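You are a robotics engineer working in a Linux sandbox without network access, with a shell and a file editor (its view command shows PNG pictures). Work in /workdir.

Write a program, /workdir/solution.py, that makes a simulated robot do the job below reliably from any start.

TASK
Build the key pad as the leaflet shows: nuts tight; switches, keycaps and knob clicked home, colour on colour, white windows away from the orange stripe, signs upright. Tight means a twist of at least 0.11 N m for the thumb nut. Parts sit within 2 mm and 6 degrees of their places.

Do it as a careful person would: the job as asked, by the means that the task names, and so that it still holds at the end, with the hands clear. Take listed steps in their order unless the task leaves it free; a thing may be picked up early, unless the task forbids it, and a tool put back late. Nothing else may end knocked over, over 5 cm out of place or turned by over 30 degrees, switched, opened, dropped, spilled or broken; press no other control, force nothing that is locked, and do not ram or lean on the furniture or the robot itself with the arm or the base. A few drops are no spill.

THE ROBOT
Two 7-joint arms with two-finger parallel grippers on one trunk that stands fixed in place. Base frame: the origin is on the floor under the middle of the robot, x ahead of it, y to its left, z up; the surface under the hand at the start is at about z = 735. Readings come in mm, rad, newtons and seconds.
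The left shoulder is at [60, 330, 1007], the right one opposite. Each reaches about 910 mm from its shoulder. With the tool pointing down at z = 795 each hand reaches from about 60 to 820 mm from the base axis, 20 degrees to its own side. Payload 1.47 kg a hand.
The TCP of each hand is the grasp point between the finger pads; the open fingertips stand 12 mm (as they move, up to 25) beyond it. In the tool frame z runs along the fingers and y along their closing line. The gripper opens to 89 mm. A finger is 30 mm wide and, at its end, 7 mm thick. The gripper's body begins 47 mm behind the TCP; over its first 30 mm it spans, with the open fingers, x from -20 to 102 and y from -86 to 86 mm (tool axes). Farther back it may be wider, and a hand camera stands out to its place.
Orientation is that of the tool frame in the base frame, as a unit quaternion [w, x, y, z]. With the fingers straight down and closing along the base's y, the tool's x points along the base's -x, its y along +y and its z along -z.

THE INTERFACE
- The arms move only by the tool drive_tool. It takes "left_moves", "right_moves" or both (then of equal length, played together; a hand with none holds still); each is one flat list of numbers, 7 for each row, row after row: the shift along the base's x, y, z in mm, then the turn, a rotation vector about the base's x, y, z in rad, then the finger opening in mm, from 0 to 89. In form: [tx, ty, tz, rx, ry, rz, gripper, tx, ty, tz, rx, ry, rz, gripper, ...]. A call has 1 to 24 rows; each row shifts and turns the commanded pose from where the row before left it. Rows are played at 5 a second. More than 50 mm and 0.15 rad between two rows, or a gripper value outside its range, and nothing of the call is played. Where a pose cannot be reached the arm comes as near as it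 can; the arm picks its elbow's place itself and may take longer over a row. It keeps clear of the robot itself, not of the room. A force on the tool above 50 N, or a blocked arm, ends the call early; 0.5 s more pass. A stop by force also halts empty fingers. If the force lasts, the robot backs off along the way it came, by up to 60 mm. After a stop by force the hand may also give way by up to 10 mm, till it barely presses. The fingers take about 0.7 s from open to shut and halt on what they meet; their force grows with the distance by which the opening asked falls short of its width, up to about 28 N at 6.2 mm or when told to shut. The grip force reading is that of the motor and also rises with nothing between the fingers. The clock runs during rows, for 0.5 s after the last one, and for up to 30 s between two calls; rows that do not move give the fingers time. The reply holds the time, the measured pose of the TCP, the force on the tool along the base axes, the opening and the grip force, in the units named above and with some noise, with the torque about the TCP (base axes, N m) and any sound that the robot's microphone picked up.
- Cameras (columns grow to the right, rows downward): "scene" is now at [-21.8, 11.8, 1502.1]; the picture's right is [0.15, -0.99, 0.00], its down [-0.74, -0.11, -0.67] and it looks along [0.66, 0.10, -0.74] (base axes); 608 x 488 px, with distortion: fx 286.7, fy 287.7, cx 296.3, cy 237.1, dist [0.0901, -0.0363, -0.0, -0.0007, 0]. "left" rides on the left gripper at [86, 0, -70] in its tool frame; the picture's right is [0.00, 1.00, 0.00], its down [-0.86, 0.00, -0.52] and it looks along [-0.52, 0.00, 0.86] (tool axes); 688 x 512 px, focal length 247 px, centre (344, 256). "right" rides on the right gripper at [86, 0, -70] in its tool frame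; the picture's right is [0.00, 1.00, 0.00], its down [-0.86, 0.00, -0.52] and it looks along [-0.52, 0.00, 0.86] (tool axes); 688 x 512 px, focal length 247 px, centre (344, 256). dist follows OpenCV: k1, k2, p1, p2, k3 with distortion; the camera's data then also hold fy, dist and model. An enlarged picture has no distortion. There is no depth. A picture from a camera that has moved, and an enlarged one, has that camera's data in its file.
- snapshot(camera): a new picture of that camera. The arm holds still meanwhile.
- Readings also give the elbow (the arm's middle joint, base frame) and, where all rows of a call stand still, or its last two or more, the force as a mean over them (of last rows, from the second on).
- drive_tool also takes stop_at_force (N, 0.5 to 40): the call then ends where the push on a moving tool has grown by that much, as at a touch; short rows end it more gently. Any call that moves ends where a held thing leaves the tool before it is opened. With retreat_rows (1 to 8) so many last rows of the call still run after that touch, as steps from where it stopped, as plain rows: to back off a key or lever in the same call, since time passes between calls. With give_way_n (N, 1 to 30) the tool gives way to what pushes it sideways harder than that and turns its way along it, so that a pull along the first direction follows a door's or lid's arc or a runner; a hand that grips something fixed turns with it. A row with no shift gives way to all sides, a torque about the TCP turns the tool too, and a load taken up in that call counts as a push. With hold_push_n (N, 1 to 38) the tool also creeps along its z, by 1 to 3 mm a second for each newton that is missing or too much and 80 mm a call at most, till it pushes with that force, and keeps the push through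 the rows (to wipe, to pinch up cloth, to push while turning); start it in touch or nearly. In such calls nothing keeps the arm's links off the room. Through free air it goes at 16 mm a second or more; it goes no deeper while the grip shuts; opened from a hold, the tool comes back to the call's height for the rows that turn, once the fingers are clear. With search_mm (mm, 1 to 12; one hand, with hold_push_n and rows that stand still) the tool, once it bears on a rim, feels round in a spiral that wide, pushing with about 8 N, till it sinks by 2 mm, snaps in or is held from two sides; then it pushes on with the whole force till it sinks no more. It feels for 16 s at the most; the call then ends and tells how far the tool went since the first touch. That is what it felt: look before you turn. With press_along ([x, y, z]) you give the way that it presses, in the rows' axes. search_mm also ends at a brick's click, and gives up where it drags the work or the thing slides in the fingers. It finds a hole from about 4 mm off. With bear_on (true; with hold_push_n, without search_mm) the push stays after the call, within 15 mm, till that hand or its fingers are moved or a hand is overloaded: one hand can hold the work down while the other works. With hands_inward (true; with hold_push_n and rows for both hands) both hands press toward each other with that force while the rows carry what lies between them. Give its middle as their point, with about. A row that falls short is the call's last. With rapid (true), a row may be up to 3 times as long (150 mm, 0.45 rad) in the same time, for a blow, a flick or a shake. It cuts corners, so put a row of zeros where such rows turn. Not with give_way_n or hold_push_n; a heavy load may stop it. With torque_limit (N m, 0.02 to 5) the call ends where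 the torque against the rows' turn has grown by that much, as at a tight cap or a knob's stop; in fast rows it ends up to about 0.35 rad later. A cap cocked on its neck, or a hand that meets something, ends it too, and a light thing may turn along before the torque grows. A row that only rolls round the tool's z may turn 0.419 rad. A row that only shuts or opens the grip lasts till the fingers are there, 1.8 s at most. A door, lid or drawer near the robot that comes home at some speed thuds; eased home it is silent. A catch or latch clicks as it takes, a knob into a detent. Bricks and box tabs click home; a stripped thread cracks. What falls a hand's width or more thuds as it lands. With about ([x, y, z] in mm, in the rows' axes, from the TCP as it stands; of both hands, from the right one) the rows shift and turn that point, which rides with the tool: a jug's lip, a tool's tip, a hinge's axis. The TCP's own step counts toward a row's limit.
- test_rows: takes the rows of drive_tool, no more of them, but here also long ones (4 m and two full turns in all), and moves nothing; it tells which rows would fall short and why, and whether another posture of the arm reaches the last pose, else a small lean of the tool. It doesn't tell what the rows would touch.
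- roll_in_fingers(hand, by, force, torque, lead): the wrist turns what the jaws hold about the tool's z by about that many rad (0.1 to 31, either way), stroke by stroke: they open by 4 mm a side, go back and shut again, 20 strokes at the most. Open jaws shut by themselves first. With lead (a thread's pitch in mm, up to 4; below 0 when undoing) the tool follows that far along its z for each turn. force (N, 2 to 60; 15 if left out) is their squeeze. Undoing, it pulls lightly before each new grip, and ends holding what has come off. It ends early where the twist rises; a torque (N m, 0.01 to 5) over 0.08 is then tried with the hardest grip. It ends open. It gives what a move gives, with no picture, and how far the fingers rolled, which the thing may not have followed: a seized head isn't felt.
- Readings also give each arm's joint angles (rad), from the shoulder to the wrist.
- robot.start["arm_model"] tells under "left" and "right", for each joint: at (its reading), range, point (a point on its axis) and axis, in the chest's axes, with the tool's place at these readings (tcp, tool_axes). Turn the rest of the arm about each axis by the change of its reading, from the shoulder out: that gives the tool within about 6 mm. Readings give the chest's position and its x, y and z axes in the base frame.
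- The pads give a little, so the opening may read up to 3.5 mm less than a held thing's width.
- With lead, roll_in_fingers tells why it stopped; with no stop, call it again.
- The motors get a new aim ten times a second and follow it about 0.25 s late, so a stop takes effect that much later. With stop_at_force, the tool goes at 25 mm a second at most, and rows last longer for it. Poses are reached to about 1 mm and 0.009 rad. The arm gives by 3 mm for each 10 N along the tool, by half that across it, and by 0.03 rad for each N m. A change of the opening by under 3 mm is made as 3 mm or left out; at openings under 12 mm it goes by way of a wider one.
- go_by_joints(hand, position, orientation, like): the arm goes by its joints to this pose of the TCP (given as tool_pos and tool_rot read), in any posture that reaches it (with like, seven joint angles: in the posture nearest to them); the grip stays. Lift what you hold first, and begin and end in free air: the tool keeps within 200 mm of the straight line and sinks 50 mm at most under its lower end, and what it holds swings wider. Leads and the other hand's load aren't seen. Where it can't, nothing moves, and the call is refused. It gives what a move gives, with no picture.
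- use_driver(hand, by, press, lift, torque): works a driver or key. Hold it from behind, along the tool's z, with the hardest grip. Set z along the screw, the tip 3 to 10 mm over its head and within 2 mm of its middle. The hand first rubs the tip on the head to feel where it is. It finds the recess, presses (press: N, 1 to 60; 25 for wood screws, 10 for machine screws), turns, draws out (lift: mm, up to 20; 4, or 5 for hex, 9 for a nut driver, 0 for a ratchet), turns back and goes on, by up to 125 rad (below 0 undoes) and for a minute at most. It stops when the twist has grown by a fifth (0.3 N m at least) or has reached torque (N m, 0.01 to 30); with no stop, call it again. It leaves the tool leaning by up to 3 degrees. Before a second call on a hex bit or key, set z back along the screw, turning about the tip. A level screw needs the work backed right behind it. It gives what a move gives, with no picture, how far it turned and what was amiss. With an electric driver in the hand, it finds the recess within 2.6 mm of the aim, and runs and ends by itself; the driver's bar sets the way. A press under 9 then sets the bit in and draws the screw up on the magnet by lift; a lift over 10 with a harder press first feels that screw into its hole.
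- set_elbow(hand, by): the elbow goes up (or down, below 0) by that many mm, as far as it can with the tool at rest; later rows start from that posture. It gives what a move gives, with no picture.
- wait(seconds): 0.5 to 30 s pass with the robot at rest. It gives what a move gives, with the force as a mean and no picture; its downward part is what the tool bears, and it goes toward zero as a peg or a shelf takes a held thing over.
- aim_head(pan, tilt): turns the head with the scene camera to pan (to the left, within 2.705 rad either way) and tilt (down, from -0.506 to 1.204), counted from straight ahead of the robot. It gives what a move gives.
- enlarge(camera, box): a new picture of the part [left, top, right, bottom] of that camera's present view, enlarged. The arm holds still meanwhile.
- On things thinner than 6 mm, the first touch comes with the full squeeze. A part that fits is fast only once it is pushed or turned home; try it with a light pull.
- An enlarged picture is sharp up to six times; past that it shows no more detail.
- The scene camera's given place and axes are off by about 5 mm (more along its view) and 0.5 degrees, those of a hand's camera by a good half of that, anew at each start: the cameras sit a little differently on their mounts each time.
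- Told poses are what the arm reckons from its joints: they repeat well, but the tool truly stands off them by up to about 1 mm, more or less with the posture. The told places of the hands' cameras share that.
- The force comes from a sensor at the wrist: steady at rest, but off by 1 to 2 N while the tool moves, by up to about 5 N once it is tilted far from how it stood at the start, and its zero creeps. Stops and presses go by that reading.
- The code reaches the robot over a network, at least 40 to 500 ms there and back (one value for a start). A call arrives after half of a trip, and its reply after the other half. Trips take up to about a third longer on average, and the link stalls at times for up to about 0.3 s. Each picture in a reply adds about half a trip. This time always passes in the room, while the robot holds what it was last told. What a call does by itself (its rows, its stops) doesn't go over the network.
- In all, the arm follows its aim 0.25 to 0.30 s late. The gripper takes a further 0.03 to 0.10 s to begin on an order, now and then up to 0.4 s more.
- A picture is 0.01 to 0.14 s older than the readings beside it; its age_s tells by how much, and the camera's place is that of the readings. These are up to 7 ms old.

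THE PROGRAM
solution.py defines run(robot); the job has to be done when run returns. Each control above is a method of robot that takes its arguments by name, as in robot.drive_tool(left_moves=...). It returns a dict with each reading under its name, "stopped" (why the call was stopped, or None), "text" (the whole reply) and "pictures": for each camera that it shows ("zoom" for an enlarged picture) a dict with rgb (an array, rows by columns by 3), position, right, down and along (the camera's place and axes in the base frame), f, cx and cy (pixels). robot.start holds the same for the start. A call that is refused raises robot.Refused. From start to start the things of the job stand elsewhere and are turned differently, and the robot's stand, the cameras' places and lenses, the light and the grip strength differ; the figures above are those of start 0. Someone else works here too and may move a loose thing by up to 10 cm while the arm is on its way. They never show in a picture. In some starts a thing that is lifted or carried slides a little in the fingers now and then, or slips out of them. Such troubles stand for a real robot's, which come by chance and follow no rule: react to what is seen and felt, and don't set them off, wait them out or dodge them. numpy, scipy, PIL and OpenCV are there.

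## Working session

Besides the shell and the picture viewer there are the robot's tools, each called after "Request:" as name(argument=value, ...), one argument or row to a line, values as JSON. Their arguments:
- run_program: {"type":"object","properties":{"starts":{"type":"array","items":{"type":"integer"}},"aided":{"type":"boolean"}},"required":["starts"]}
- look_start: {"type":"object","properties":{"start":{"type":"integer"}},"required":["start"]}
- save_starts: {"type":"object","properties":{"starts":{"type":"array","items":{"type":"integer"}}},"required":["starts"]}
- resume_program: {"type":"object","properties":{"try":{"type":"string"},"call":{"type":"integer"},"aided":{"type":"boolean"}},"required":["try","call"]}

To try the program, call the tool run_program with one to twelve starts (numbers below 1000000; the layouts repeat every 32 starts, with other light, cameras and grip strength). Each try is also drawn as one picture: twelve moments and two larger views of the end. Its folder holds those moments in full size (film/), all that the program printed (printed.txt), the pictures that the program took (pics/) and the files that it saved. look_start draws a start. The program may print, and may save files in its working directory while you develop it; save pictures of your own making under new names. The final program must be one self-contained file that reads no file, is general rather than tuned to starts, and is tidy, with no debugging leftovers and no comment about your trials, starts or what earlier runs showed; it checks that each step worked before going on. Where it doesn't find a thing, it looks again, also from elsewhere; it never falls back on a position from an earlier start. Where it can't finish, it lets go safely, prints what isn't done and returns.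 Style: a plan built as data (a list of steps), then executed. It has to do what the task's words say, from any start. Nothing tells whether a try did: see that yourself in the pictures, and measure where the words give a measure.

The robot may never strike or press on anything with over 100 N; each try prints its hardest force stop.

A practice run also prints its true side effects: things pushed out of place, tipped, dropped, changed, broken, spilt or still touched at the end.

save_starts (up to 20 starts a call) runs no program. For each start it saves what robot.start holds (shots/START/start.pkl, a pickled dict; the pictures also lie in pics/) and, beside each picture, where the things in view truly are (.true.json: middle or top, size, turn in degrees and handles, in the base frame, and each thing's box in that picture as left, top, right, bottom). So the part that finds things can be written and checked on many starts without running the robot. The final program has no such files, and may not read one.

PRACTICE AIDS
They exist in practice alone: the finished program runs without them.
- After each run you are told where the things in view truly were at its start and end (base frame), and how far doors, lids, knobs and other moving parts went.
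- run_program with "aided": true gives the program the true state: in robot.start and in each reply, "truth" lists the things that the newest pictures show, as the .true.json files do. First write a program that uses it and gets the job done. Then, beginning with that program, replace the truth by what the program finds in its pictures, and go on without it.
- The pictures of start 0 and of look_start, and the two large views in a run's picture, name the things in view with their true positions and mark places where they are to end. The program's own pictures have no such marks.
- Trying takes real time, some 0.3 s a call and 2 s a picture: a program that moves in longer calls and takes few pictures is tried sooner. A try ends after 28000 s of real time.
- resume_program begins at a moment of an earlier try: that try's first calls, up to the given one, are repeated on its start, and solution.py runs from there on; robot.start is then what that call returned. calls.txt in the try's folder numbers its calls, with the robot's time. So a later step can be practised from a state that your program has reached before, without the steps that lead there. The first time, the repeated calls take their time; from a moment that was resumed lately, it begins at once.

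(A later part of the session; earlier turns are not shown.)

```bash
cd /workdir && cat src/a_geom.py src/d_view.py; cat dev/hook.py dev/mk.sh
```

```text
"""Builds the key pad: board, plate, two nuts, seven switches, seven keycaps and the knob.

Parts are found by fitting edge models to the hand cameras' pictures. The job is a list of steps;
each step brings one part to its place and checks it there. Lengths are in mm, poses are 4 x 4.
"""
from dataclasses import dataclass
from functools import cache, cached_property, partial
from itertools import dropwhile, islice, product

import cv2
import numpy as np
from scipy.spatial import cKDTree
from scipy.spatial.transform import Rotation

# ---------------------------------------------------------------- geometry

UP = np.array([0.0, 0.0, 1.0])
DOWN = np.diag([-1.0, 1.0, -1.0])
inverse = np.linalg.inv


def unit(v):
    v = np.asarray(v, float)
    return v / np.maximum(np.linalg.norm(v, axis=-1, keepdims=True), 1e-12)


def norm(v):
    return np.linalg.norm(v, axis=-1)


def dot(a, b):
    return np.sum(a * b, axis=-1)


def rot(vector):
    return Rotation.from_rotvec(vector).as_matrix()


def rotvec(matrix):
    return Rotation.from_matrix(matrix).as_rotvec()


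def turn(axis, degrees):
    return rot(unit(axis) * np.radians(degrees)[..., None])


def rot_z(degrees):
    return turn(UP, degrees)


def frame(position=(0, 0, 0), axes=np.eye(3)):
    """A pose, or a stack of poses."""
    position = np.asarray(position, float)
    pose = np.tile(np.eye(4), (*np.broadcast_shapes(position.shape[:-1], axes.shape[:-2]), 1, 1))
    pose[..., :3, 3], pose[..., :3, :3] = position, axes
    return pose


def apply(pose, points):
    """Where the pose, or each of a stack, takes one point or several."""
    points = np.asarray(points, float)
    if points.ndim == 1:
        return pose[..., :3, :3] @ points + pose[..., :3, 3]
    return points @ np.swapaxes(pose[..., :3, :3], -1, -2) + pose[..., None, :3, 3]


def shifted(pose, by):
    return frame(pose[..., :3, 3] + by, pose[..., :3, :3])


def angle(a, b):
    return np.degrees(np.arccos(np.clip(dot(unit(a), unit(b)), -1, 1)))


def heading(v):
    return np.degrees(np.arctan2(v[..., 1], v[..., 0]))


def level(degrees):
    return rot_z(degrees)[..., 0]


def wrap(degrees, period=360.0):
    return (degrees + period / 2) % period - period / 2


def swing(a, b):
    """The rotation vector of the shortest turn that takes direction a to direction b."""
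    return unit(np.cross(a, b)) * np.radians(angle(a, b))[..., None]


def tilt_of(pose):
    return angle(pose[..., :3, 2], UP)


def yaw_of(pose):
    return heading(rot(swing(pose[:3, 2], UP)) @ pose[:3, 0])


def turn_between(a, b):
    return np.degrees(norm(rotvec(a[..., :3, :3] @ b[:3, :3].T)))


def rectangle(x, y, width, depth):
    return np.array([[1, -1], [1, 1], [-1, 1], [-1, -1]]) * [width / 2, depth / 2] + [x, y]


def circle(x, y, diameter, sides=24):
    a = np.arange(sides) * 2 * np.pi / sides
    return np.c_[x + diameter / 2 * np.cos(a), y + diameter / 2 * np.sin(a)]


def raised(outline, z):
    return np.c_[outline, np.full(len(outline), float(z))]


# ---------------------------------------------------------------- pictures

def chroma(rgb):
    """Hue (degrees), saturation and brightness."""
    red, green, blue = np.moveaxis(rgb, -1, 0)
    bright = rgb.max(-1)
    a, b = (red - (green + blue) / 2) / (bright + 12), 0.866 * (green - blue) / (bright + 12)
    return np.degrees(np.arctan2(b, a)), np.hypot(a, b), bright


def colour_balance(views):
    """The gains that give the wooden table in these views its usual colour."""
    rgb = np.vstack([view.rgb[view.clear > 0][::7] for view in views]).astype(np.float32)
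    hue, saturation, bright = chroma(rgb)
    wood = np.median(rgb[(np.abs(hue - 33) < 12) & (np.abs(saturation - 0.52) < 0.17) & (bright > 60)], axis=0)
    return (np.array([1.4, 1.0, 0.52]) * wood[1] / wood).astype(np.float32)


class View:
    """A picture with the camera's true place, and with a mask of where nothing stands in the way."""

    def __init__(self, rgb, pose, f, centre, balance=1.0, covers=()):
        self.rgb, self.pose, self.eye, self.balance = rgb, pose, pose[:3, 3], balance
        self.f, self.centre, self.size = f, np.asarray(centre, float), np.array(rgb.shape[1::-1])
        self.clear = np.zeros(rgb.shape[:2], np.uint8)
        self.clear[2:-2, 2:-2] = 1
        for corners in covers:
            self.cover(corners)

    def cover(self, corners):
        outline = np.clip(self.project(corners), -2e4, 2e4).astype(np.int32)
        cv2.fillConvexPoly(self.clear, cv2.convexHull(outline), 0)

    def recast(self, axes, corner, pitch, size, covers=()):
        """The picture on a grid in a plane: the first two axes, from a corner point, at a pitch in mm."""
        local = (corner - self.eye) @ axes
        f, centre = local[2] / pitch, -local[:2] / pitch
        lenses = [np.array([[k, 0, c[0]], [0, k, c[1]], [0, 0, 1]]) for k, c in ((self.f, self.centre), (f, centre))]
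        warp, size = lenses[1] @ axes.T @ self.pose[:3, :3] @ inverse(lenses[0]), tuple(int(n) for n in size)
        shrink = pitch * self.scale(corner + axes[:, :2] @ size * pitch / 2)
        rgb = cv2.GaussianBlur(self.rgb, (0, 0), 0.4 * min(shrink, 20)) if shrink > 1.3 else self.rgb
        view = View(cv2.warpPerspective(rgb, warp, size, borderMode=cv2.BORDER_REPLICATE),
                    frame(self.eye, axes), f, centre, self.balance, covers)
        view.clear &= cv2.warpPerspective(self.clear, warp, size, flags=cv2.INTER_NEAREST)
        return view

    def around(self, point, radius, pitch, covers=()):
        axes = rot(swing(self.pose[:3, 2], point - self.eye)) @ self.pose[:3, :3]
        return self.recast(axes, point - axes @ [radius, radius, 0], pitch, [2 * radius / pitch] * 2, covers)

    @cached_property
    def tone(self):
        return cv2.GaussianBlur(np.sqrt(self.rgb.astype(np.float32) + 4) * 16, (0, 0), 0.9)

    @cached_property
    def paints(self):
        """How strongly each pixel speaks for each of the PAINTS rather than for the background, from -1 to 1."""
        hue, saturation, bright = chroma(cv2.GaussianBlur(self.rgb.astype(np.float32), (0, 0), 0.5) * self.balance)
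        blur = 1 + np.square(25 / (bright + 1))
        fits = [np.exp(-0.5 * (np.square(wrap(hue - h) / dh) + np.square((saturation - s) / ds)) / blur)
                for h, dh, s, ds in TINTS.values()]
        off_grey = np.square(saturation) + 0.03 - 0.34 * saturation * np.cos(np.radians(hue - 42))
        fits = np.array([np.exp(-0.5 * off_grey / 0.11 ** 2 / blur)] + fits, np.float32)
        share = fits / (fits.sum(0) + 0.03)
        light = np.clip((bright - 55) / 40, 0, 1)
        layers = np.array([0 * light + 0.15, share[0] * light, np.maximum(share[0], bright < 35) * (1 - light), *share])
        usual = np.maximum((layers * self.clear).sum((1, 2), keepdims=True) / (self.clear.sum() + 1), 0.15)
        usual[WOOD + 1:] = 0.15
        return (np.log(0.85 * layers / usual + 0.15) / 1.9 * self.clear).astype(np.float32)

    @cached_property
    def edges(self):
        """The edge at each pixel as a complex number: its clearness, turned by twice its direction."""
        slope = cv2.Sobel(self.tone, -1, 0, 1) - 1j * cv2.Sobel(self.tone, -1, 1, 0)
        field = (slope ** 2).sum(2) / ((np.abs(slope) ** 2).sum(2) + 30 ** 2) * cv2.erode(self.clear, np.ones((3, 3)))
        return cv2.GaussianBlur(field.real, (0, 0), 0.8) + 1j * cv2.GaussianBlur(field.imag, (0, 0), 0.8)

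    def project(self, points):
        local = (points - self.eye) @ self.pose[:3, :3]
        return local[..., :2] / np.maximum(local[..., 2:], 1.0) * self.f + self.centre

    def scale(self, point):
        """Pixels to the mm at a point."""
        return self.f / max((point - self.eye) @ self.pose[:3, 2], 1.0)

    def cells(self, points):
        cell = np.clip(np.rint(self.project(points)), 0, self.size - 1).astype(int)
        return cell[..., 1], cell[..., 0]

    def sees(self, points):
        return self.clear[self.cells(points)] > 0

    def edges_fit(self, poses, points, tangents):
        """How well the picture's edges run along the tangents at these points, for each of a stack of poses."""
        ways = unit(self.project(apply(poses, points + tangents)) - self.project(apply(poses, points)))
        return (self.edges[self.cells(apply(poses, points))] * (ways @ [1, -1j]) ** 2).real.mean(1)

    def shown(self, shape, pose, screens):
        """Which of the shape's edge points are in view."""
        index = shape.seen_edges(apply(inverse(pose), self.eye))
        index = index[self.sees(apply(pose, shape.points[index]))]
        for screen in screens:
            index = index[~screen.hides(apply(pose, shape.points[index]), self.eye)]
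        return index

    def trace(self, shape, pose, reach, slip, screens):
        """The picture's edges within reach (mm) of the shape's: points, pixels, normals, strengths."""
        index = self.shown(shape, pose, screens)
        points = apply(pose, shape.points[index])
        if len(index) < 4:
            return index[:0], np.zeros((0, 2)), np.zeros((0, 2)), np.zeros(0)
        scale, pixels = self.scale(points.mean(0)), self.project(points)
        along = unit(self.project(points + 0.01 * shape.tangents[index] @ pose[:3, :3].T) - pixels)
        normals, pixels = along[:, ::-1] * [1, -1], pixels + slip * scale
        span = max(2, round(reach * scale))
        steps = np.arange(-span - 2, span + 3)
        grid = (pixels[:, None, None] + normals[:, None, None] * steps[:, None, None]
                + along[:, None, None] * np.array([[-1.5], [0], [1.5]])).reshape(len(index), -1, 2).astype(np.float32)
        tones = cv2.remap(self.tone, grid, None, cv2.INTER_LINEAR, borderMode=cv2.BORDER_REPLICATE)
        tones = tones.reshape(len(index), len(steps), 3, 3)
        rise = norm((tones[:, 2:] - tones[:, :-2]).mean(2))
        before, here, after = rise[:, :-2], rise[:, 1:-1], rise[:, 2:]
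        peaks = (here >= before) & (here > after) & (here > 4)
        best = np.where(peaks, np.sqrt(here) * np.exp(-(steps[2:-2] / span) ** 2), 0).argmax(1)
        pick = np.arange(len(index)), best
        bend = np.minimum(before[pick] - 2 * here[pick] + after[pick], -1e-6)
        offset = steps[best + 2] + np.clip(0.5 * (before[pick] - after[pick]) / bend, -1, 1)
        return index, pixels + normals * offset[:, None], normals, np.minimum(here[pick] / 15, 1) * peaks[pick]


# ---------------------------------------------------------------- fitting

def nudged(pose, step, pivot):
    """The pose shifted by step[:3] and turned by step[3:] about one of its own points."""
    axes = rot(step[..., 3:]) @ pose[..., :3, :3]
    return frame(apply(pose, pivot) + step[..., :3] - axes @ pivot, axes)


def refine(shape, pose, views, reaches, leeway, axes=np.eye(3), slip=0.4, screens=()):
    """Fits a pose to the edges in the views. Gives the pose and the share of its edges that were found.

    leeway tells how far it may stray along (mm) and about (degrees) the given axes. Each view may slip
    a little on its own, as the arm's readings do, and the shape may swell by about a tenth of a mm.
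    screens are things that may hide it.
    """
    count = len(views)
    spreads = np.r_[leeway[:3], np.radians(leeway[3:]), max(0.08 / shape.radius, 0.002), [slip if count > 1 else 1e-3] * 2 * count]
    prior = np.diag(1 / spreads)
    prior[:6, :6] = prior[:6, :6] @ np.kron(np.eye(2), axes.T)
    state, start, found, total = np.zeros(len(prior)), pose, 0.0, 0.0
    for reach in reaches:
        traces = [view.trace(shape, pose, reach, state[7 + 2 * k:9 + 2 * k], screens) for k, view in enumerate(views)]
        for _ in range(3):
            lhs = prior.T @ prior
            rhs, found, total = -lhs @ state, 0.0, 0.0
            for k, (view, (index, pixels, normals, strengths)) in enumerate(zip(views, traces)):
                if len(index) == 0:
                    continue
                points = apply(pose, shape.points[index])
                scale, now, arms = view.scale(points.mean(0)), view.project(points), points - apply(pose, shape.middle)
                pull = np.c_[normals, -dot(normals, now - view.centre) / view.f] @ view.pose[:3, :3].T
                pull *= (view.f / scale / ((points - view.eye) @ view.pose[:3, 2]))[:, None]
                rows = np.zeros((len(index), len(state)))
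                rows[:, :7] = np.c_[pull, np.cross(arms, pull), dot(arms, pull)]
                rows[:, 7 + 2 * k:9 + 2 * k] = normals
                miss = dot(pixels - now, normals) / scale - rows[:, 6:] @ state[6:]
                noise = np.hypot(0.15, 0.6 / scale)
                trust = shape.weights[index] * strengths
                weights = trust / (1 + (miss / max(reach / 3, noise)) ** 2) ** 2 / (2 * noise) ** 2
                lhs, rhs = lhs + rows.T @ (rows * weights[:, None]), rhs + rows.T @ (weights * miss)
                found += trust @ np.exp(-0.5 * (miss / (1.5 * noise)) ** 2)
                total += shape.weights[index].sum()
            state += np.linalg.solve(lhs, rhs)
            pose = nudged(start, state[:6], shape.middle)
    refine.swell = state[6]
    return pose, found / max(total, 12.0)




# ================================================================ DEV HOOK
import os, pickle, time, traceback
np.set_printoptions(precision=1, suppress=True, linewidth=200)
class _D: call = 0; t = 0.0; truth = {}; t0 = time.time(); cpu = time.process_time(); step = 0; looks = {}
_print = print
def log(*a):
    with open('log.txt', 'a') as f: _print(f'[{_D.call}]', *a, file=f)
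def print(*a): log('!!', *a)
def _ps(T): return 'None' if T is None else f'{T[:3,3]} t{tilt_of(T):.0f} y{yaw_of(T):.0f}'
class _Robot:
    def __init__(s, r): s.r, s.start, s.Refused = r, r.start, r.Refused
    def __getattr__(s, n):
        def f(**k):
            _D.call += 1
            try: o = getattr(s.r, n)(**k)
            except s.r.Refused as e: log('REFUSED', n, str(e)[:200]); raise
            _D.t = o.get('time_s', _D.t)
            for t in o.get('truth', []): _D.truth.setdefault(_D.call, []).append(t)
            if o.get('stopped') or o.get('heard') or 'hold_push_n' in k or n == 'roll_in_fingers':
                a = k.get('hand') or ('left' if 'left_moves' in k else 'right')
                log('  ', n[:5], {q: v for q, v in k.items() if 'moves' not in q and q != 'hand'}, o.get(a + '_tool_pos'), 'F', o.get(a + '_wrist_force'), 'w', o.get(a + '_gripper_width'), 'HEARD ' + o['heard'] if o.get('heard') else '', (o.get('stopped') or '')[:62].split('hand): ')[-1], *([l[-130:] for l in o['text'].split('\n') if 'roll' in l or 'search' in l] if n == 'roll_in_fingers' or 'search_mm' in k else []))
            if n == 'test_rows' and 'every row is in reach' not in o: log('   unreachable', o['text'][:140].replace('\n', ' '))
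            return o
        return f
def _ov(tag, v, shape, pose, crop, text=''):
    try:
        idx = shape.seen_edges(apply(inverse(pose), v.eye)); X = apply(pose, shape.points[idx]); u = v.project(X)[v.sees(X)]
        im = v.rgb[..., ::-1].copy(); size = 300
        if crop: m = v.project(apply(pose, shape.middle)); z = size / 2 / (crop * v.scale(apply(pose, shape.middle)))
        else: m, z = v.size / 2, size / v.size[1]
        im = cv2.warpAffine(im, np.array([[z, 0, size / 2 - z * m[0]], [0, z, size / 2 - z * m[1]]]), (size, size), flags=cv2.INTER_AREA); u = (u - m) * z + size / 2
        for q in u: cv2.circle(im, tuple((q * 16).astype(int)), 8, (0, 255, 0), -1, cv2.LINE_AA, 4)
        for c, w in (((0, 0, 0), 3), ((0, 255, 255), 1)): cv2.putText(im, f'{getattr(v,"call",0)} {tag} {text}', (3, 13), 0, .42, c, w)
        cv2.imwrite(f'ov/{getattr(v,"call",0):04d}_{tag}.jpg', im)
    except Exception as e: log('ov failed', e)
def _wrap(cls, name):
    def deco(f):
        real = getattr(cls, name); setattr(cls, name, lambda *a, **k: f(real, *a, **k))
    return deco
def _true(thing, calls):
    key = {'base': 'key pad base', 'board': 'circuit board', 'plate': 'switch plate', 'knob': 'volume knob', 'left nut': 'thumb nut', 'right nut': 'thumb nut'}.get(thing.name, thing.name.replace(' switch', ' key switch'))
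    c = [t for k in calls for t in _D.truth.get(k, []) if t['name'] == key]
    if not c or thing.pose is None: return ''
    t = min(c, key=lambda t: norm(thing.middle - t['centre']))
    return f"| err {thing.middle - t['centre']} true t{t['tilt']} y{t['yaw']}"
@_wrap(Arm, 'look')
def _(real, s, *a):
    v = real(s, *a); v.call = _D.call
    _D.looks[v.call] = dict(arm=s.name, pose=v.pose, f=v.f, centre=v.centre, balance=v.balance, width=s.width, mount=s.mount, load=s.load and s.load.name, grip=s.grip)
    return v
@_wrap(Finder, 'search')
def _(real, s, thing, *a):
    _D.fit = f = real(s, thing, *a); _D.views = s.views; _D.swell = getattr(refine, 'swell', 0); return f
@_wrap(Hands, 'survey')
def _(real, s):
    real(s); log('survey; missing', [t.name for t in s.things.values() if t.pose is None])
@_wrap(Hands, 'locate')
def _(real, s, arm, thing):
    old = thing.middle
    try: real(s, arm, thing)
    finally:
        if hasattr(_D, 'fit') and hasattr(_D.views[0], 'call'):
            f = _D.fit
            off = np.array(s.offset(thing)) if thing.place is not None and thing.pose is not None else None
            log(f'locate {thing.name} {arm.name[0]} s{f.score:.2f}', 'known' if f.turn_known else 'TURN?', _ps(f.pose), 'moved', apply(f.pose, thing.shape.middle) - old if f.pose is not None else '', f'OFFSET {off}' if off is not None and off[0] < 8 else '', _true(thing, [v.call for v in _D.views]))
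            for v in _D.views:
                if f.pose is not None: _ov('loc', v, thing.shape, f.pose, 28 if thing.shape.fine else 100, f'{thing.name} {f.score:.2f}')
@_wrap(Hands, 'choose_grasp')
def _(real, s, arm, thing, offers):
    g, way = real(s, arm, thing, offers); gr = inverse(g.tool) @ thing.pose
    log(f'  grasp worth {g.worth:.0f} w{g.width:.0f}+{g.opening - g.width:.0f} lean {angle(g.tool[:3, 2], -UP):.0f} rel {angle(gr[:3, 2], -UP):.0f} at {gr[:3, 3]} strain {arm.strain(g.tool):.2f} roll {arm.roll(g.tool):.0f} way {len(way)}')
    return g, way
_refine = refine
def refine(shape, pose, views, reaches, *a, **k):
    out, sup = _refine(shape, pose, views, reaches, *a, **k)
    if reaches == (3, 2, 1.2, 0.8):
        log(f'  hover e{sup:.2f} shift', apply(out, shape.middle) - apply(pose, shape.middle)); _ov('hov', views[0], shape, out, 28 if shape.fine else 100, f'{sup:.2f}')
    _D.support = sup; getattr(_D, 'sups', []).append(round(float(sup), 2))
    return out, sup
@_wrap(Hands, 'refit')
def _(real, s, thing, views, screens, *a):
    old = thing.pose; _D.sups = []
    try: real(s, thing, views, screens, *a)
    finally:
        if len(views) == 1 or thing is s.base or thing.pose is old: log(f'    refit {thing.name} e{_D.sups}', 'NO' if thing.pose is old else thing.pose[:3, 3] - old[:3, 3], f'dyaw {yaw_of(thing.pose) - yaw_of(old):.1f} z {thing.pose[2, 3]:.1f}')
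        if len(views) == 1 or thing.pose is old: _ov('host', views[0], thing.shape, thing.pose, 0, f'{_D.support:.2f}')
@_wrap(Finder, 'settle')
def _(real, s, *a, **k):
    f = real(s, *a, **k); pass
    if len(a) > 3: _D.first = f
    return f
@_wrap(Finder, 'fit')
def _(real, s, *a):
    _D.best = real(s, *a); return _D.best
@_wrap(Hands, 'in_hand')
def _(real, s, arm, view):
    old = arm.grip; g = real(s, arm, view); t = arm.load; m = t.shape.middle
    log(f'    in hand w{arm.width} s{_D.first.score:.2f}/{_D.best.score:.2f}', 'known' if _D.first.turn_known else 'turn?', 'SLID' if arm.grip is not old else 'PRIOR' if g is old else '', apply(g, m) - apply(old, m), np.degrees(rotvec(g[:3, :3] @ old[:3, :3].T)))
    _ov('hand', view, t.shape, view.pose @ inverse(arm.mount) @ g, 22 if t.shape.fine else 0, f'{_D.first.score:.2f}')
    return g
@_wrap(Hands, 'line_up')
def _(real, s, arm, goal, aim):
    g = real(s, arm, goal, aim); _D.grip = g; log('  lined up', (inverse(goal.pose) @ arm.pose @ g)[:3, 3], f'rise {goal.rise:.1f}'); return g
@_wrap(Hands, 'lower')
def _(real, s, arm, goal):
    _D.grip = arm.grip; real(s, arm, goal)
    log('  lowered on', goal.host.name if goal.host else 'table ' + _ps(goal.pose), (inverse(goal.pose) @ arm.pose @ _D.grip)[:3, 3])
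@_wrap(Builder, 'attend')
def _(real, s, thing):
    pickle.dump(dict(call=_D.call, step=_D.step, things={n: (t.pose, t.turn_known) for n, t in s.things.items()}, arms=[(a.mount, a.balance) for a in s.arms], fastened=[t.name for t in s.fastened]), open(f'state/{_D.call}.pkl', 'wb'))
    log(f'-- state (cpu {time.process_time() - _D.cpu:.0f} real {time.time() - _D.t0:.0f})')
    return real(s, thing)
def run(robot):
    os.makedirs('ov', exist_ok=True); os.makedirs('state', exist_ok=True); robot = _Robot(robot); first = 0
    if RESUME:
        S = pickle.load(open(RESUME, 'rb')); _D.call = S['call']; robot.start = dict(robot.start, **robot.wait(seconds=.5))
    b = Builder(robot)
    if RESUME:
        first, b.outdated = S['step'], False
        for a, (m, bal) in zip(b.arms, S['arms']): a.mount, a.balance = m, bal
        for _a, n in PLAN:
            if n not in S['things'] and n in b.things: t = b.things.pop(n); b.base.shape.add(t.shape, t.place).done()
        for n, (p, k) in S['things'].items(): b.things[n].pose, b.things[n].turn_known = p, k
        b.fastened = {b.things[n] for n in S['fastened'] if n in b.things}
    try:
        for _D.step in range(first, min(LAST, len(PLAN))):
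            if _D.step in SKIP: continue
            log('==== STEP', _D.step, PLAN[_D.step][1])
            if not b.carry_out(*PLAN[_D.step]): log('FAILED at', PLAN[_D.step][1]); break
        else: log('ALL DONE')
        b.finish()
    except Exception: log(traceback.format_exc()); _print('CRASH', traceback.format_exc()[-150:])
    finally:
        pickle.dump(_D.looks, open('looks.pkl', 'wb')); pickle.dump(_D.truth, open('truth.pkl', 'wb'))
        _print(f'end at {_D.t:.0f}s step {_D.step} cpu {time.process_time() - _D.cpu:.0f} real {time.time() - _D.t0:.0f}')
#!/bin/bash
# dev/mk.sh LAST [resume state file]  -> solution.py with the dev hook
cd /workdir; { cat src/[a-z]_*.py; echo; echo "LAST, RESUME, SKIP = ${1:-99}, '${2:-}', [$SKIP]"; cat dev/hook.py ${EXTRA:-}; true; } > solution.py; python -m pyflakes solution.py 2>/dev/null | grep -v "redefinition"; python -c "import ast;ast.parse(open('solution.py').read())"
```

```bash
cd /workdir && cat src/c_models.py | sed -n 1,150p; cat dev/ed.py dev/r.sh dev/lg.sh dev/sum.py
```

```text
# ---------------------------------------------------------------- the parts
# A part's x runs along the pad and its y away from the orange stripe. Its z counts from its foot,
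# a switch's from its flange.

PITCH = 19.05
KEYS = {"green": (-46 + 3 * PITCH, 16), "yellow": (-46 + 2 * PITCH, 16), "orange": (-46 + PITCH, 16),
        "red": (-46, 16), "pink": (-46 + 2.5 * PITCH, -16), "purple": (-46 + 1.5 * PITCH, -16),
        "blue": (-46 + 0.5 * PITCH, -16)}
STUDS = [(-74, 0), (74, 0)]
SHAFT = (43, 0)
FOAM_HOLES = [(x, -37.5) for x in (-60, -20, 20, 60)] + [(x, -82.5) for x in (-40, 0, 40)]
FOAM_TOP, TRAY_FLOOR = 14.0, 4.0
BOARD_SEAT, PLATE_SEAT, PLATE_TOP, CAP_SEAT, KNOB_SEAT = 19.9, 21.5, 26.4, 31.9, 29.0
SIGNS = {
    "red": ("light", [[(-2.25, -2.4), (0, -3.55), (2.25, -2.4), (2.25, 2.1), (-2.25, 2.1)]]),
    "orange": ("light", [[(0, -2.2), (0, 2.2), (-3.1, 0)], [(3.1, -2.2), (3.1, 2.2), (0, 0)]]),
    "yellow": ("dark", [[(-1.85, -2.55), (2.4, 0), (-1.85, 2.55)]]),
    "green": ("light", [[(-3.1, -2.2), (0, 0), (-3.1, 2.2)], [(0, -2.2), (3.1, 0), (0, 2.2)]]),
    "blue": ("light", [[(-2.9, -1.2), (-0.95, -1.2), (-0.95, 1.2), (-2.9, 1.2)],
                       [(-0.95, -1.2), (1.8, -2.9), (1.8, 2.9), (-0.95, 1.2)]]),
    "purple": ("light", [[(-2.7, -0.5), (2.7, -0.5), (0, 2.9)], [(-2.7, -2.5), (2.7, -2.5), (2.7, -1.3), (-2.7, -1.3)]]),
    "pink": ("dark", [[(-2.55, 2.05), (0, -2.7), (2.55, 2.05)]]),
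}


def switch_shape(colour):
    s = Shape(0.8, colour)
    s.barrel([(2.1, -7.65), (3.7, -6.25), (3.7, -4.5)], "dark", sides=12)
    s.block([(11.0, -4.5), (13.82, -2.6), (13.82, 0)], "grey")
    s.block([(15.65, 0), (11.38, 6.38)], colour)
    s.block([(5.7, 6.38), (5.7, 9.1), (3.5, 10.3)], colour, weight=0.6)
    return s.mark(rectangle(0, 4.46, 8.2, 2.33), 6.38, "light").done()


def underside(*outlines):
    s = Shape(1.0)
    for outline in outlines:
        s.mark(outline, 0, "any", 0.6)
    return s, frame(axes=DOWN)


def cap_shape(colour):
    s = Shape(0.8, colour).block([(17.6, 0), (12.9, 12.2)], colour)
    s.add(*underside(rectangle(0, 0, 15, 15), rectangle(0, 0, 8, 8)))
    paint, outlines = SIGNS[colour]
    for outline in outlines:
        s.mark(np.array(outline), 12.2, paint, weight=0.5)
    return s.done()


def nut_shape():
    s = Shape(1.2, "brass").barrel([(12, 0), (12, 3)], "brass", weight=0.3).barrel([(18.8, 3), (18.8, 12)], "brass")
    return s.add(*underside(circle(0, 0, 5.7))).mark(circle(0, 0, 5.7), 12, "dark").done()


def knob_shape():
    s = Shape(1.4, "light").barrel([(21.6, 0), (21.6, 17.4)], "grey").add(*underside(circle(0, 0, 6.4)))
    return s.mark(circle(0, 0, 21.6), 17.4, "light", 0).done()


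def board_shape():
    s = Shape(2.0, "green").slab(rectangle(0, 0, 168, 56), 0, 1.6, "green")
    for x, y in KEYS.values():
        s.mark(rectangle(x, y, 14.8, 14.8), 1.6, "light", 0.5).mark(rectangle(x, y, 13.2, 13.2), 1.6, "green", 0.5)
        s.mark(circle(x, y, 5, 12), 1.6, "any", 0.5)
    for stud in STUDS:
        s.mark(circle(*stud, 6, 16), 1.6, "any")
    s.block([(12, 1.6), (12, 4.3)], "grey", SHAFT)
    return s.barrel([(6, 4.3), (6, 20.3), (4.2, 21.6)], "grey", SHAFT, 16).done()


def plate_shape():
    s = Shape(2.0, "dark").slab(rectangle(0, 0, 168, 56), 0, 4.9, "dark")
    for colour, (x, y) in KEYS.items():
        s.mark(rectangle(x, y, 14.4, 14.4), 4.9, "any", 0.4)
        s.mark(rectangle(x, np.sign(y) * 26.05, 10.4, 2.8), 4.9, colour, 2.0)
    for stud in STUDS:
        s.mark(circle(*stud, 5.8, 16), 4.9, "any", 0.5)
    return s.mark(rectangle(*SHAFT, 14.4, 14.4), 4.9, "any", 0.4).done()


def base_shape():
    s = Shape(2.5, "dark").slab(rectangle(0, 0, 175.5, 71.8), 0, 14.4, "dark", 0.15)
    s.mark(rectangle(0, -32.8, 160.3, 4.4), 14.4, "orange", 1.5).slab(rectangle(0, 0, 120, 9), 14.4, BOARD_SEAT, "dark")
    for stud in STUDS:
        s.barrel([(13.7, 14.4), (13.7, BOARD_SEAT)], "brass", stud)
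        s.barrel([(5.1, BOARD_SEAT), (5.1, 32.3), (3.2, 34.2)], "grey", stud, 16)
    return s.done()


def tray_shape(rails, foam):
    s = Shape(5.0, "light").slab(rectangle(0, 0, 202, 232), 0, TRAY_FLOOR, "light", 0)
    for sx, sy in product((-1, 1), repeat=2):
        s.slab(rectangle(0, 0, 3, 15) @ rot_z(-45 * sx * sy)[:2, :2] + (99 * sx, 114 * sy), 0, 13, "light", 0)
    for side in (-1, 1):
        s.slab(rectangle(102.6 * side, 0, 3, 218), 0, 13, "light").slab(rectangle(0, 117.6 * side, 188, 3), 0, 13, "light")
    for rail in rails:
        s.slab(rectangle(*rail), TRAY_FLOOR, 16, "dark")
    if foam:
        s.slab(rectangle(0, -60, 159.3, 74.8), TRAY_FLOOR, FOAM_TOP, "dark")
        for hole in FOAM_HOLES:
            s.mark(circle(*hole, 4.7, 12), FOAM_TOP, "any", 0.5)
    return s.done()


def leaflet_shape():
    sheet = Shape(8.0).slab(rectangle(0, 148.5, 420, 297), -3, 0, "light")
    sheet.mark(rectangle(0, 148.5, 404, 281), 0, "any", 0)
    return Shape(8.0, "light").add(sheet, frame((0, 0, 3), turn((1, 0, 0), 60.5))).done()


# ---------------------------------------------------------------- the hand, in the tool's frame

CAMERA = frame((85.85, 0, -70.14), unit([[0, 1, 0], [-0.856, 0, -0.517], [-0.517, 0, 0.856]]).T)
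LENS = 247.4
OPEN = 89.0
FINGER_HALF = 15.5


def tip(width):
    """How far the fingertips stand beyond the TCP at an opening."""
    return np.interp(width, [0, 20, 40, 60, 75, 89], [24.4, 25.2, 23.9, 21.1, 17.3, 12.2])


def hand_boxes(width):
    """Boxes (low corner, high corner): plate, rib, knuckle and link of a finger, then the body."""
    y, z = width / 2, tip(width)
    return np.array([[(-FINGER_HALF, y, z - 39), (FINGER_HALF, y + 7, z)], [(-9, y + 7, z - 45), (9, y + 14, z - 11)],
                     [(-15, y, z - 56), (15, y + 20, z - 36)], [(-15, y + 5, -56), (15, y + 42, z - 50)],
                     [(-38, 0, -170), (38, 75, -50)], [(38, 0, -95), (102, 30, -47)], [(-60, 0, -300), (60, 60, -170)]])


def hand_covers(width):
    """The corners of those boxes that stand in the hand camera's picture."""
    grown = hand_boxes(width)[:5] + np.array([[-1.0], [1.0]])
    grown[4, 0, 2] = -62
    return [np.array(list(product(*box.T))) * [1, side, 1] for box in grown for side in (-1, 1)]


def finger_outline():
    """The lines along which the camera sees the wide open fingers stand out."""
    s, facing = Shape(1.0), unit([1, 0, -1])
    for side in (-1, 1):
        for a, b in [((15.4, 51.3, 8.4), (15.4, 51.3, -2.6)), ((15.4, 47.2, 10.45), (15.4, 50.3, 10.45)),
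                     ((11, 44.4, 11.67), (-10, 44.4, 11.67)), ((-15.15, 44.4, 5.5), (-15.15, 44.4, -17.5))]:
            s.edge(np.array(a) * [1, side, 1], np.array(b) * [1, side, 1], facing, facing, False, 1.0)
    s.mark(rectangle(0, 0, 30, 89), 0, "any", 0).done().middle = CAMERA[:3, 3]
    return s


import re
def sub(f,a,b,n=1):
    s=open(f).read(); assert s.count(a)>=1,(f,a); assert n==0 or s.count(a)==n,(f,a,s.count(a)); open(f,'w').write(s.replace(a,b))
def cut(f,a,b,new=''):
    s=open(f).read(); i=s.index(a); j=s.index(b,i+1); open(f,'w').write(s[:i]+new+s[j:])
r () 
{ 
    dev/lg.sh $1 "$4" | awk -F'[][]' -v a=$2 -v b=$3 '$2>=a && $2<=b'
}
#!/bin/bash
# dev/lg.sh run [grep -v pattern]
f=/workdir/runs/$1/log.txt; [ -f $f ] || f=/workdir/runs/$1/printed.txt
grep -v '^\.$' $f | grep -Ev "${2:-^$}" | sed -E 's/ +/ /g; s/\[ /[/g; s/ \]/]/g; s/^(\[[0-9]+) [0-9]+s/\1/; s/the force on the tool changed.*/TOUCH/' | cut -c1-170
"""per-step summary: calls, takes, presses (force at snap, - if none), last lowered height"""
import sys,re,glob
for d in sorted(glob.glob(f'/workdir/runs/{sys.argv[1]}*'),key=lambda d:int(d.split('start')[1])):
    t=open(d+'/log.txt').read(); out=[]
    parts=re.split(r'\[(\d+)\] ==== STEP \d+ (.*)\n',t)
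    last=int(re.findall(r'^\[(\d+)\]',t,re.M)[-1]); calls=[int(c) for c in parts[1::3]]+[last]
    for k,(name,b) in enumerate(zip(parts[2::3],parts[3::3])):
        s=''
        for l in b.split('\n'):
            if 'grasp worth' in l: s+='g'
            if 'lowered on' in l: s+={'base':'B','table':'t','switch':'f'}[l.split('lowered on ')[1].split()[0]]
            if 'nudge' in l: s+='N'
            if '!!' in l: s+='!'
            if 'survey;' in l and k: s+='S'
            if 'roll_' in l: s+='T' if 'rose to' in l else 'r'
            m=re.search(r"hold_push_n': (\d+)",l)
            if 'HEARD' in l: s+=f"<{l.split('HEARD ')[1].split()[0][:2]}{m.group(1) if m else ''}>"
            elif m and int(m.group(1))>30: s+='<->'
        n=''.join(w[:2] if i==0 else w[0] for i,w in enumerate(name.split()))
        out.append(f'{n}:{s}')
    print(d.split('_')[-1],last,'DONE' if 'ALL DONE' in t else 'FAIL',' '.join(out).replace('<sn','<'))
```

```bash
cd /workdir && cat dev/core.py; ls runs | tail -12; grep -n "roll" runs/019_start0/log.txt | cut -c1-330 | grep -v grasp | head -12
```

```text
import sys,glob,os,pickle,json,time; sys.path.insert(0,'/workdir/dev')
for _f in sorted(glob.glob('/workdir/src/[a-z]_*.py')): exec(compile(open(_f).read(),_f,'exec'))
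from ba import load as _load
np.set_printoptions(precision=2,suppress=True,linewidth=170)
class FakeRobot: start=pickle.load(open('/workdir/shots/0/start.pkl','rb'))
def pic(c): return dict(rgb=c['rgb'],position=c['p'],right=c['R'][:,0],down=c['R'][:,1],along=c['R'][:,2],f=c['f'],cx=c['cx'],cy=c['cy'])
_arms={}
def darm(d,n):
    if (d,n) not in _arms:
        a=Arm(FakeRobot,{'L':'left','R':'right'}[n]); a.width=88.7
        a.calibrate([pic(_load(f'{d}/G{n}89_{k}')) for k in(-1,1)]); a.balance=colour_balance([a.view(pic(_load(f'{d}/{n}00a')))]); _arms[d,n]=a
    return _arms[d,n]
def dviews(d,pat):
    out=[]
    for f in sorted(glob.glob(f'{d}/{pat}.png')):
        c=_load(f[:-4]); n=os.path.basename(f); a=darm(d,n[0]); a.width=c['tool'][2]; v=a.view(pic(c)); v.name=n[:-4]; out.append(v)
    return out
def spics(d):
    S=pickle.load(open(d+'/survey.pkl','rb'))
    return {n:[dict(p,rgb=cv2.imdecode(p['rgb'],1)) for p in s['pics']] for n,s in S.items()}
def sviews(d):
    out=[]
    for n,pics in spics(d).items():
        a=Arm(FakeRobot,n); a.width=88.7; a.calibrate(pics); out+=[a.view(p) for p in pics]
    return out
PAL=np.array([(0,0,0),(230,230,230),(50,50,50),(128,128,128),(100,140,170),(0,110,110),(0,0,255),(0,120,255),(0,230,230),(0,200,0),(255,0,0),(200,0,150),(200,150,255)],np.uint8)
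def labels(v):
    p=v.paints.copy(); p[3]=-100; p[0]=-.6; return PAL[p.argmax(0)]*v.clear[...,None]
def draw(v,shape,pose,crop=None,size=240,text=None,im=None,colour=(0,255,0)):
    idx=shape.seen_edges(apply(inverse(pose),v.eye)); X=apply(pose,shape.points[idx]); u=v.project(X)[v.sees(X)]
    im=v.rgb[...,::-1].copy() if im is None else im
    if crop:
        m=v.project(apply(pose,shape.middle)); r=crop*v.scale(apply(pose,shape.middle)); z=size/2/r
        im=cv2.warpAffine(im,np.array([[z,0,size/2-z*m[0]],[0,z,size/2-z*m[1]]]),(size,size),flags=cv2.INTER_CUBIC); u=(u-m)*z+size/2
    for q in u: cv2.circle(im,tuple((q*16).astype(int)),9,colour,-1,cv2.LINE_AA,4)
    if text: put(im,text)
    return im
def put(im,text,at=(3,13)): cv2.putText(im,text,at,0,.42,(0,0,0),3); cv2.putText(im,text,at,0,.42,(0,255,255),1)
def sheet(ims,cols,out='/tmp/a.png'):
    ims=list(ims)+[ims[0]*0]*(-len(ims)%cols); cv2.imwrite(out,np.vstack([np.hstack(ims[k:k+cols]) for k in range(0,len(ims),cols)]))
_k=lambda d:int(d.split('start')[1])
DATA=sorted(glob.glob('/workdir/runs/009_*')+glob.glob('/workdir/runs/010_*'),key=_k)
SURV=sorted(glob.glob('/workdir/runs/015_*'),key=_k)
def pose_str(T): return f'{T[:3,3].round(1)} tilt {tilt_of(T):.1f} yaw {yaw_of(T):.1f}'
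def rview(d,call):
    """the View of a logged look, by call number (also .info)"""
    d=glob.glob(f'/workdir/runs/{d}')[0] if not d.startswith('/') else d
    L=pickle.load(open(d+'/looks.pkl','rb')); files=sorted(glob.glob(d+'/pics/*_zoom.png'),key=lambda f:int(os.path.basename(f).split('_')[0]))
    calls=[int(l.split()[0]) for l in open(d+'/calls.txt') if 'enlarge' in l][-len(files):]
    i=L[call]; tool=i['pose']@inverse(i['mount'])
    v=View(cv2.imread(files[calls.index(call)])[...,::-1].copy(),i['pose'],i['f'],i['centre'],i['balance'],[apply(tool,c) for c in hand_covers(i['width'])]); v.info=i; v.tool=tool; v.call=call
    return v
import re
def rstate(d,call):
    """things as known at the last saved state before this call"""
    d=glob.glob(f'/workdir/runs/{d}')[0]; k=max(c for c in (int(os.path.basename(f)[:-4]) for f in glob.glob(d+'/state/*.pkl')) if c<=call)
    S=pickle.load(open(f'{d}/state/{k}.pkl','rb')); T=all_things()
    for _a,n in PLAN:
        if n not in S['things'] and n in T: t=T.pop(n); T['base'].shape.add(t.shape,t.place)
    T['base'].shape.done()
    for n,(p,kn) in S['things'].items(): T[n].pose,T[n].turn_known=p,kn
    return T
def rsurvey(d,call):
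    """the views of the survey that ended at this call"""
    d=glob.glob(f'/workdir/runs/{d}')[0]; files=sorted(glob.glob(d+'/pics/*_zoom.png'),key=lambda f:int(os.path.basename(f).split('_')[0]))
    calls=[int(l.split()[0]) for l in open(d+'/calls.txt') if 'enlarge' in l][-len(files):]
    fs=[f for f,c in zip(files,calls) if c<=call][-20:]; S=pickle.load(open(glob.glob(d+'/state/*.pkl')[0],'rb'))
    P=[dict(json.load(open(f[:-3]+'json')),rgb=cv2.imread(f)[...,::-1]) for f in fs]
    P=[dict(P[k],rgb=np.vstack([np.hstack([P[k+2*i+j]['rgb'] for j in(0,1)]) for i in(0,1)])) for k in range(0,20,4)]
    out=[]
    for p,n in zip(P,[0,0,0,1,1] if P[0]['position'][1]>400 else [1,1,0,0,0]):
        a=Arm(FakeRobot,'left'); a.width=88.7; a.mount,a.balance=S['arms'][n]; out.append(a.view(p))
    return out
018_start0
018_start10
018_start3
018_start8
019_start0
019_start1
019_start2
019_start3
019_start4
019_start5
019_start6
019_start8
62:[175]    roll_ {'by': 12, 'force': 15, 'torque': 0.16, 'lead': 0.8} [420.0, 70.9, 791.1] F [0.4, -0.4, 0.2] w 28.9   fingers rolled: 12.008
63:[177]    roll_ {'by': 12, 'force': 15, 'torque': 0.16, 'lead': 0.8} [420.2, 71.9, 790.7] F [0.1, -0.4, 0.5] w 28.9   fingers rolled: 12.008
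64:[179]    roll_ {'by': 12, 'force': 15, 'torque': 0.16, 'lead': 0.8} [421.0, 71.2, 792.3] F [0.1, -0.4, 0.4] w 28.9   fingers rolled: 12.008
65:[181]    roll_ {'by': 12, 'force': 15, 'torque': 0.16, 'lead': 0.8} [421.1, 71.2, 792.3] F [0.0, -0.6, 0.6] w 28.9  the twist at the wrist rose to the torque asked for fingers rolled: 1.501
92:[240]    roll_ {'by': 12, 'force': 15, 'torque': 0.16, 'lead': 0.8} [421.2, -78.1, 790.0] F [0.1, -0.2, 0.4] w 28.9   fingers rolled: 12.008
93:[242]    roll_ {'by': 12, 'force': 15, 'torque': 0.16, 'lead': 0.8} [421.1, -77.6, 790.8] F [0.2, -0.1, 0.4] w 28.9   fingers rolled: 12.008
94:[244]    roll_ {'by': 12, 'force': 15, 'torque': 0.16, 'lead': 0.8} [421.1, -78.1, 789.7] F [0.5, 0.0, 0.5] w 28.9   fingers rolled: 12.008
95:[246]    roll_ {'by': 12, 'force': 15, 'torque': 0.16, 'lead': 0.8} [421.0, -77.7, 791.0] F [0.2, -0.2, 0.4] w 28.9  the twist at the wrist rose to the torque asked for fingers rolled: 1.868
```

```bash
cd /workdir && for s in 5 8 2 4; do echo start $s; grep -E "roll_|STEP [345] |OFFSET.*nut|nut.*OFFSET" runs/019_start$s/log.txt | sed -E "s/\{'by.*0.8\}//; s/ +/ /g" | cut -c1-175 | head -19; done; sed -n 170,184p runs/019_start0/calls.txt | cut -c1-150
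```

```text
start 5
[122] ==== STEP 3 left nut
[150] locate left nut r s1.31 known [420. 72.5 765.8] t0 y94 moved [-0.4 -0.3 -0.3] OFFSET [0.5 4.9 0.3] | err [-1. -0.5 -0.2] true t0 y-55.0
[154] roll_ [420.1, 73.4, 789.1] F [0.4, -0.5, -0.8] w 28.3 fingers rolled: 12.008
[156] roll_ [420.2, 73.8, 790.5] F [0.3, -0.9, -0.5] w 28.8 fingers rolled: 12.008
[158] roll_ [420.5, 72.9, 789.2] F [0.3, -0.8, -0.4] w 28.8 fingers rolled: 12.008
[160] roll_ [420.6, 72.6, 790.8] F [0.1, -0.7, -0.5] w 28.8 the twist at the wrist rose to the torque asked for fingers rolled: 1.868
[167] locate left nut r s1.00 known [419.7 72.8 761.5] t1 y-51 moved [-0.3 0.3 -4.3] OFFSET [0.4 0.2 0.7] | err [-0.3 -0.2 0.5] true t0 y-78.0
[167] ==== STEP 4 right nut
[197] locate right nut r s1.25 known [421.8 -75.7 766.7] t1 y18 moved [0.2 0.1 1.3] OFFSET [0.3 5.7 0.7] | err [-0.2 0.3 0.7] true t0 y81.0
[201] roll_ [429.1, -65.1, 797.4] F [0.3, -0.8, -0.9] w 72.8 the twist at the wrist rose to the torque asked for fingers rolled: 9.948
[208] locate right nut r s1.25 known [421.8 -75.7 766.7] t1 y18 moved [0. 0. 0.] OFFSET [0.3 5.7 0.7] | err [-0.2 0.3 0.7] true t0 y81.0
start 8
[172] ==== STEP 3 left nut
[200] locate left nut r s1.25 known [399.8 72.7 766.2] t0 y18 moved [-0.2 1. -0.4] OFFSET [0.4 5.2 0. ] | err [-0.2 -0.3 0.2] true t0 y-69.0
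[204] roll_ [401.3, 73.2, 789.7] F [-0.2, 0.1, 0.1] w 28.3 fingers rolled: 12.008
[206] roll_ [400.3, 72.6, 789.9] F [-0.2, 0.0, 0.1] w 28.9 fingers rolled: 12.008
[208] roll_ [401.4, 72.8, 790.6] F [-0.2, -0.1, 0.2] w 28.9 fingers rolled: 12.008
[210] roll_ [400.3, 73.0, 790.3] F [-0.1, -0.1, 0.2] w 28.9 the twist at the wrist rose to the torque asked for fingers rolled: 2.077
[217] locate left nut r s1.02 known [399.5 73.5 761.5] t1 y26 moved [-0.3 0.7 -4.6] OFFSET [0.5 0.9 0.7] | err [-0.5 0.4 0.5] true t0 y-75.0
[217] ==== STEP 4 right nut
[246] locate right nut r s1.31 known [401.4 -75.3 767. ] t0 y-69 moved [ 0.6 -1.4 0.4] OFFSET [0.8 5.9 0.5] | err [ 0.4 -0.2 1. ] true t0 y176.0
[250] roll_ [401.7, -76.6, 790.1] F [-0.1, -0.2, 0.1] w 28.9 fingers rolled: 12.008
[252] roll_ [401.1, -75.9, 795.0] F [-0.3, -0.1, 0.0] w 0.0 the grip shut on nothing fingers rolled: 5.76
[254] roll_ [402.2, -75.4, 791.4] F [-0.2, -0.1, 0.0] w 0.0 the jaws are shut, and hold nothing fingers rolled: 0.0
[256] roll_ [402.2, -75.7, 791.4] F [-0.2, -0.3, 0.1] w 0.0 the jaws are shut, and hold nothing fingers rolled: 0.0
[258] roll_ [401.3, -76.1, 791.7] F [-0.3, 0.0, 0.0] w 0.0 the jaws are shut, and hold nothing fingers rolled: 0.0
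[260] roll_ [402.3, -75.7, 791.4] F [-0.1, 0.0, 0.0] w 0.0 the jaws are shut, and hold nothing fingers rolled: 0.0
[262] roll_ [402.2, -75.7, 791.4] F [-0.2, -0.2, -0.2] w 0.0 the jaws are shut, and hold nothing fingers rolled: 0.0
[271] locate right nut r s1.31 known [401.4 -75.3 767. ] t0 y-69 moved [0. 0. 0.] OFFSET [0.8 5.9 0.5] | err [ 0.4 -0.2 1. ] true t0 y176.0
start 2
[132] ==== STEP 3 left nut
[160] locate left nut r s1.33 known [420.4 73.1 766.7] t0 y-148 moved [-0.6 -0.6 0.3] OFFSET [0.7 5.2 0.4] | err [0.4 0.1 0.7] true t0 y-172.0
[164] roll_ [421.2, 73.4, 791.9] F [0.2, 0.5, 0.2] w 28.8 fingers rolled: 12.008
[166] roll_ [421.4, 73.3, 791.1] F [0.1, 0.7, 0.2] w 28.8 fingers rolled: 12.008
[168] roll_ [422.1, 73.4, 790.6] F [-0.5, 0.8, 0.1] w 28.8 fingers rolled: 12.008
[170] roll_ [421.8, 73.2, 792.0] F [0.2, 0.3, 0.3] w 28.8 the twist at the wrist rose to the torque asked for fingers rolled: 1.902
[177] locate left nut r s1.06 known [420.8 73.2 761.7] t0 y87 moved [ 0.5 0.1 -5. ] OFFSET [0.7 0.3 0.3] | err [0.9 0.1 0.7] true t0 y165.0
[177] ==== STEP 4 right nut
[211] locate right nut r s1.24 known [422.4 -73.7 765.9] t0 y-173 moved [-0.2 0.1 0.2] OFFSET [1.4 4.6 0.1] | err [ 1.4 1.3 -0.1] true t0 y-154.0
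[215] roll_ [419.7, -76.1, 790.4] F [0.0, 0.5, 0.0] w 28.8 fingers rolled: 12.008
[217] roll_ [418.8, -75.3, 791.7] F [0.2, 0.6, -0.2] w 28.8 fingers rolled: 12.008
[219] roll_ [417.8, -77.2, 791.0] F [0.3, 0.3, 0.2] w 28.8 fingers rolled: 12.008
[221] roll_ [417.7, -76.9, 790.9] F [0.4, 0.6, 0.4] w 28.8 the twist at the wrist rose to the torque asked for fingers rolled: 1.99
[228] locate right nut r s1.09 known [417. -75.5 761.8] t0 y-180 moved [-5.4 -1.9 -4.1] OFFSET [1.2 0.6 0.1] | err [1. 0.5 0.8] true t0 y-178.0
[228] ==== STEP 5 green switch
start 4
[120] ==== STEP 3 left nut
[150] locate left nut r s1.32 known [418.5 73.6 765.7] t0 y150 moved [-1.4 0.4 -0.2] OFFSET [0.5 4.9 0.1] | err [-0.5 0.6 -0.3] true t0 y-25.0
[154] roll_ [419.1, 73.3, 789.4] F [-0.2, -0.5, 0.2] w 28.7 fingers rolled: 12.008
[156] roll_ [418.8, 73.6, 791.2] F [0.0, -0.3, 0.3] w 28.7 fingers rolled: 12.008
[158] roll_ [418.6, 74.3, 789.8] F [0.1, -0.4, 0.3] w 28.7 fingers rolled: 12.008
[160] roll_ [419.6, 73.6, 791.6] F [0.0, -0.5, 0.3] w 28.7 the twist at the wrist rose to the torque asked for fingers rolled: 1.868
[167] locate left nut r s1.08 known [418.2 73.6 760.8] t0 y70 moved [-0.3 0. -4.9] OFFSET [0.7 0. 0.4] | err [-0.8 -0.4 -0.2] true t0 y-46.0
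[167] ==== STEP 4 right nut
[197] locate right nut l s1.30 known [420.4 -73.8 766.6] t0 y77 moved [-0.7 0.4 0.3] OFFSET [0.8 5. 0.2] | err [0.4 1.2 0.6] true t0 y-129.0
[201] roll_ [419.6, -74.1, 791.0] F [0.0, 0.0, -0.1] w 28.7 fingers rolled: 12.008
[203] roll_ [420.2, -74.8, 790.9] F [0.0, -0.2, -0.4] w 28.7 fingers rolled: 12.008
[205] roll_ [419.9, -75.0, 790.5] F [0.1, 0.3, -0.3] w 28.7 fingers rolled: 12.008
[207] roll_ [420.2, -74.5, 792.4] F [0.2, 0.1, -0.1] w 28.7 the twist at the wrist rose to the torque asked for fingers rolled: 1.466
[214] locate right nut l s1.08 known [419.9 -74.3 762.3] t0 y56 moved [-0.5 -0.5 -4.3] OFFSET [0.8 1.2 0.1] | err [0.9 0.7 1.3] true t0 y-152.0
[214] ==== STEP 5 green switch
170 284.4 s drive_tool
171 284.6 s enlarge
172 286.1 s test_rows
173 289.0 s drive_tool
174 291.0 s drive_tool
175 329.6 s roll_in_fingers
176 334.3 s drive_tool
177 374.1 s roll_in_fingers
178 378.8 s drive_tool
179 418.2 s roll_in_fingers
180 422.9 s drive_tool
181 437.2 s roll_in_fingers
182 438.7 s drive_tool
183 439.9 s test_rows
184 441.0 s drive_tool
```

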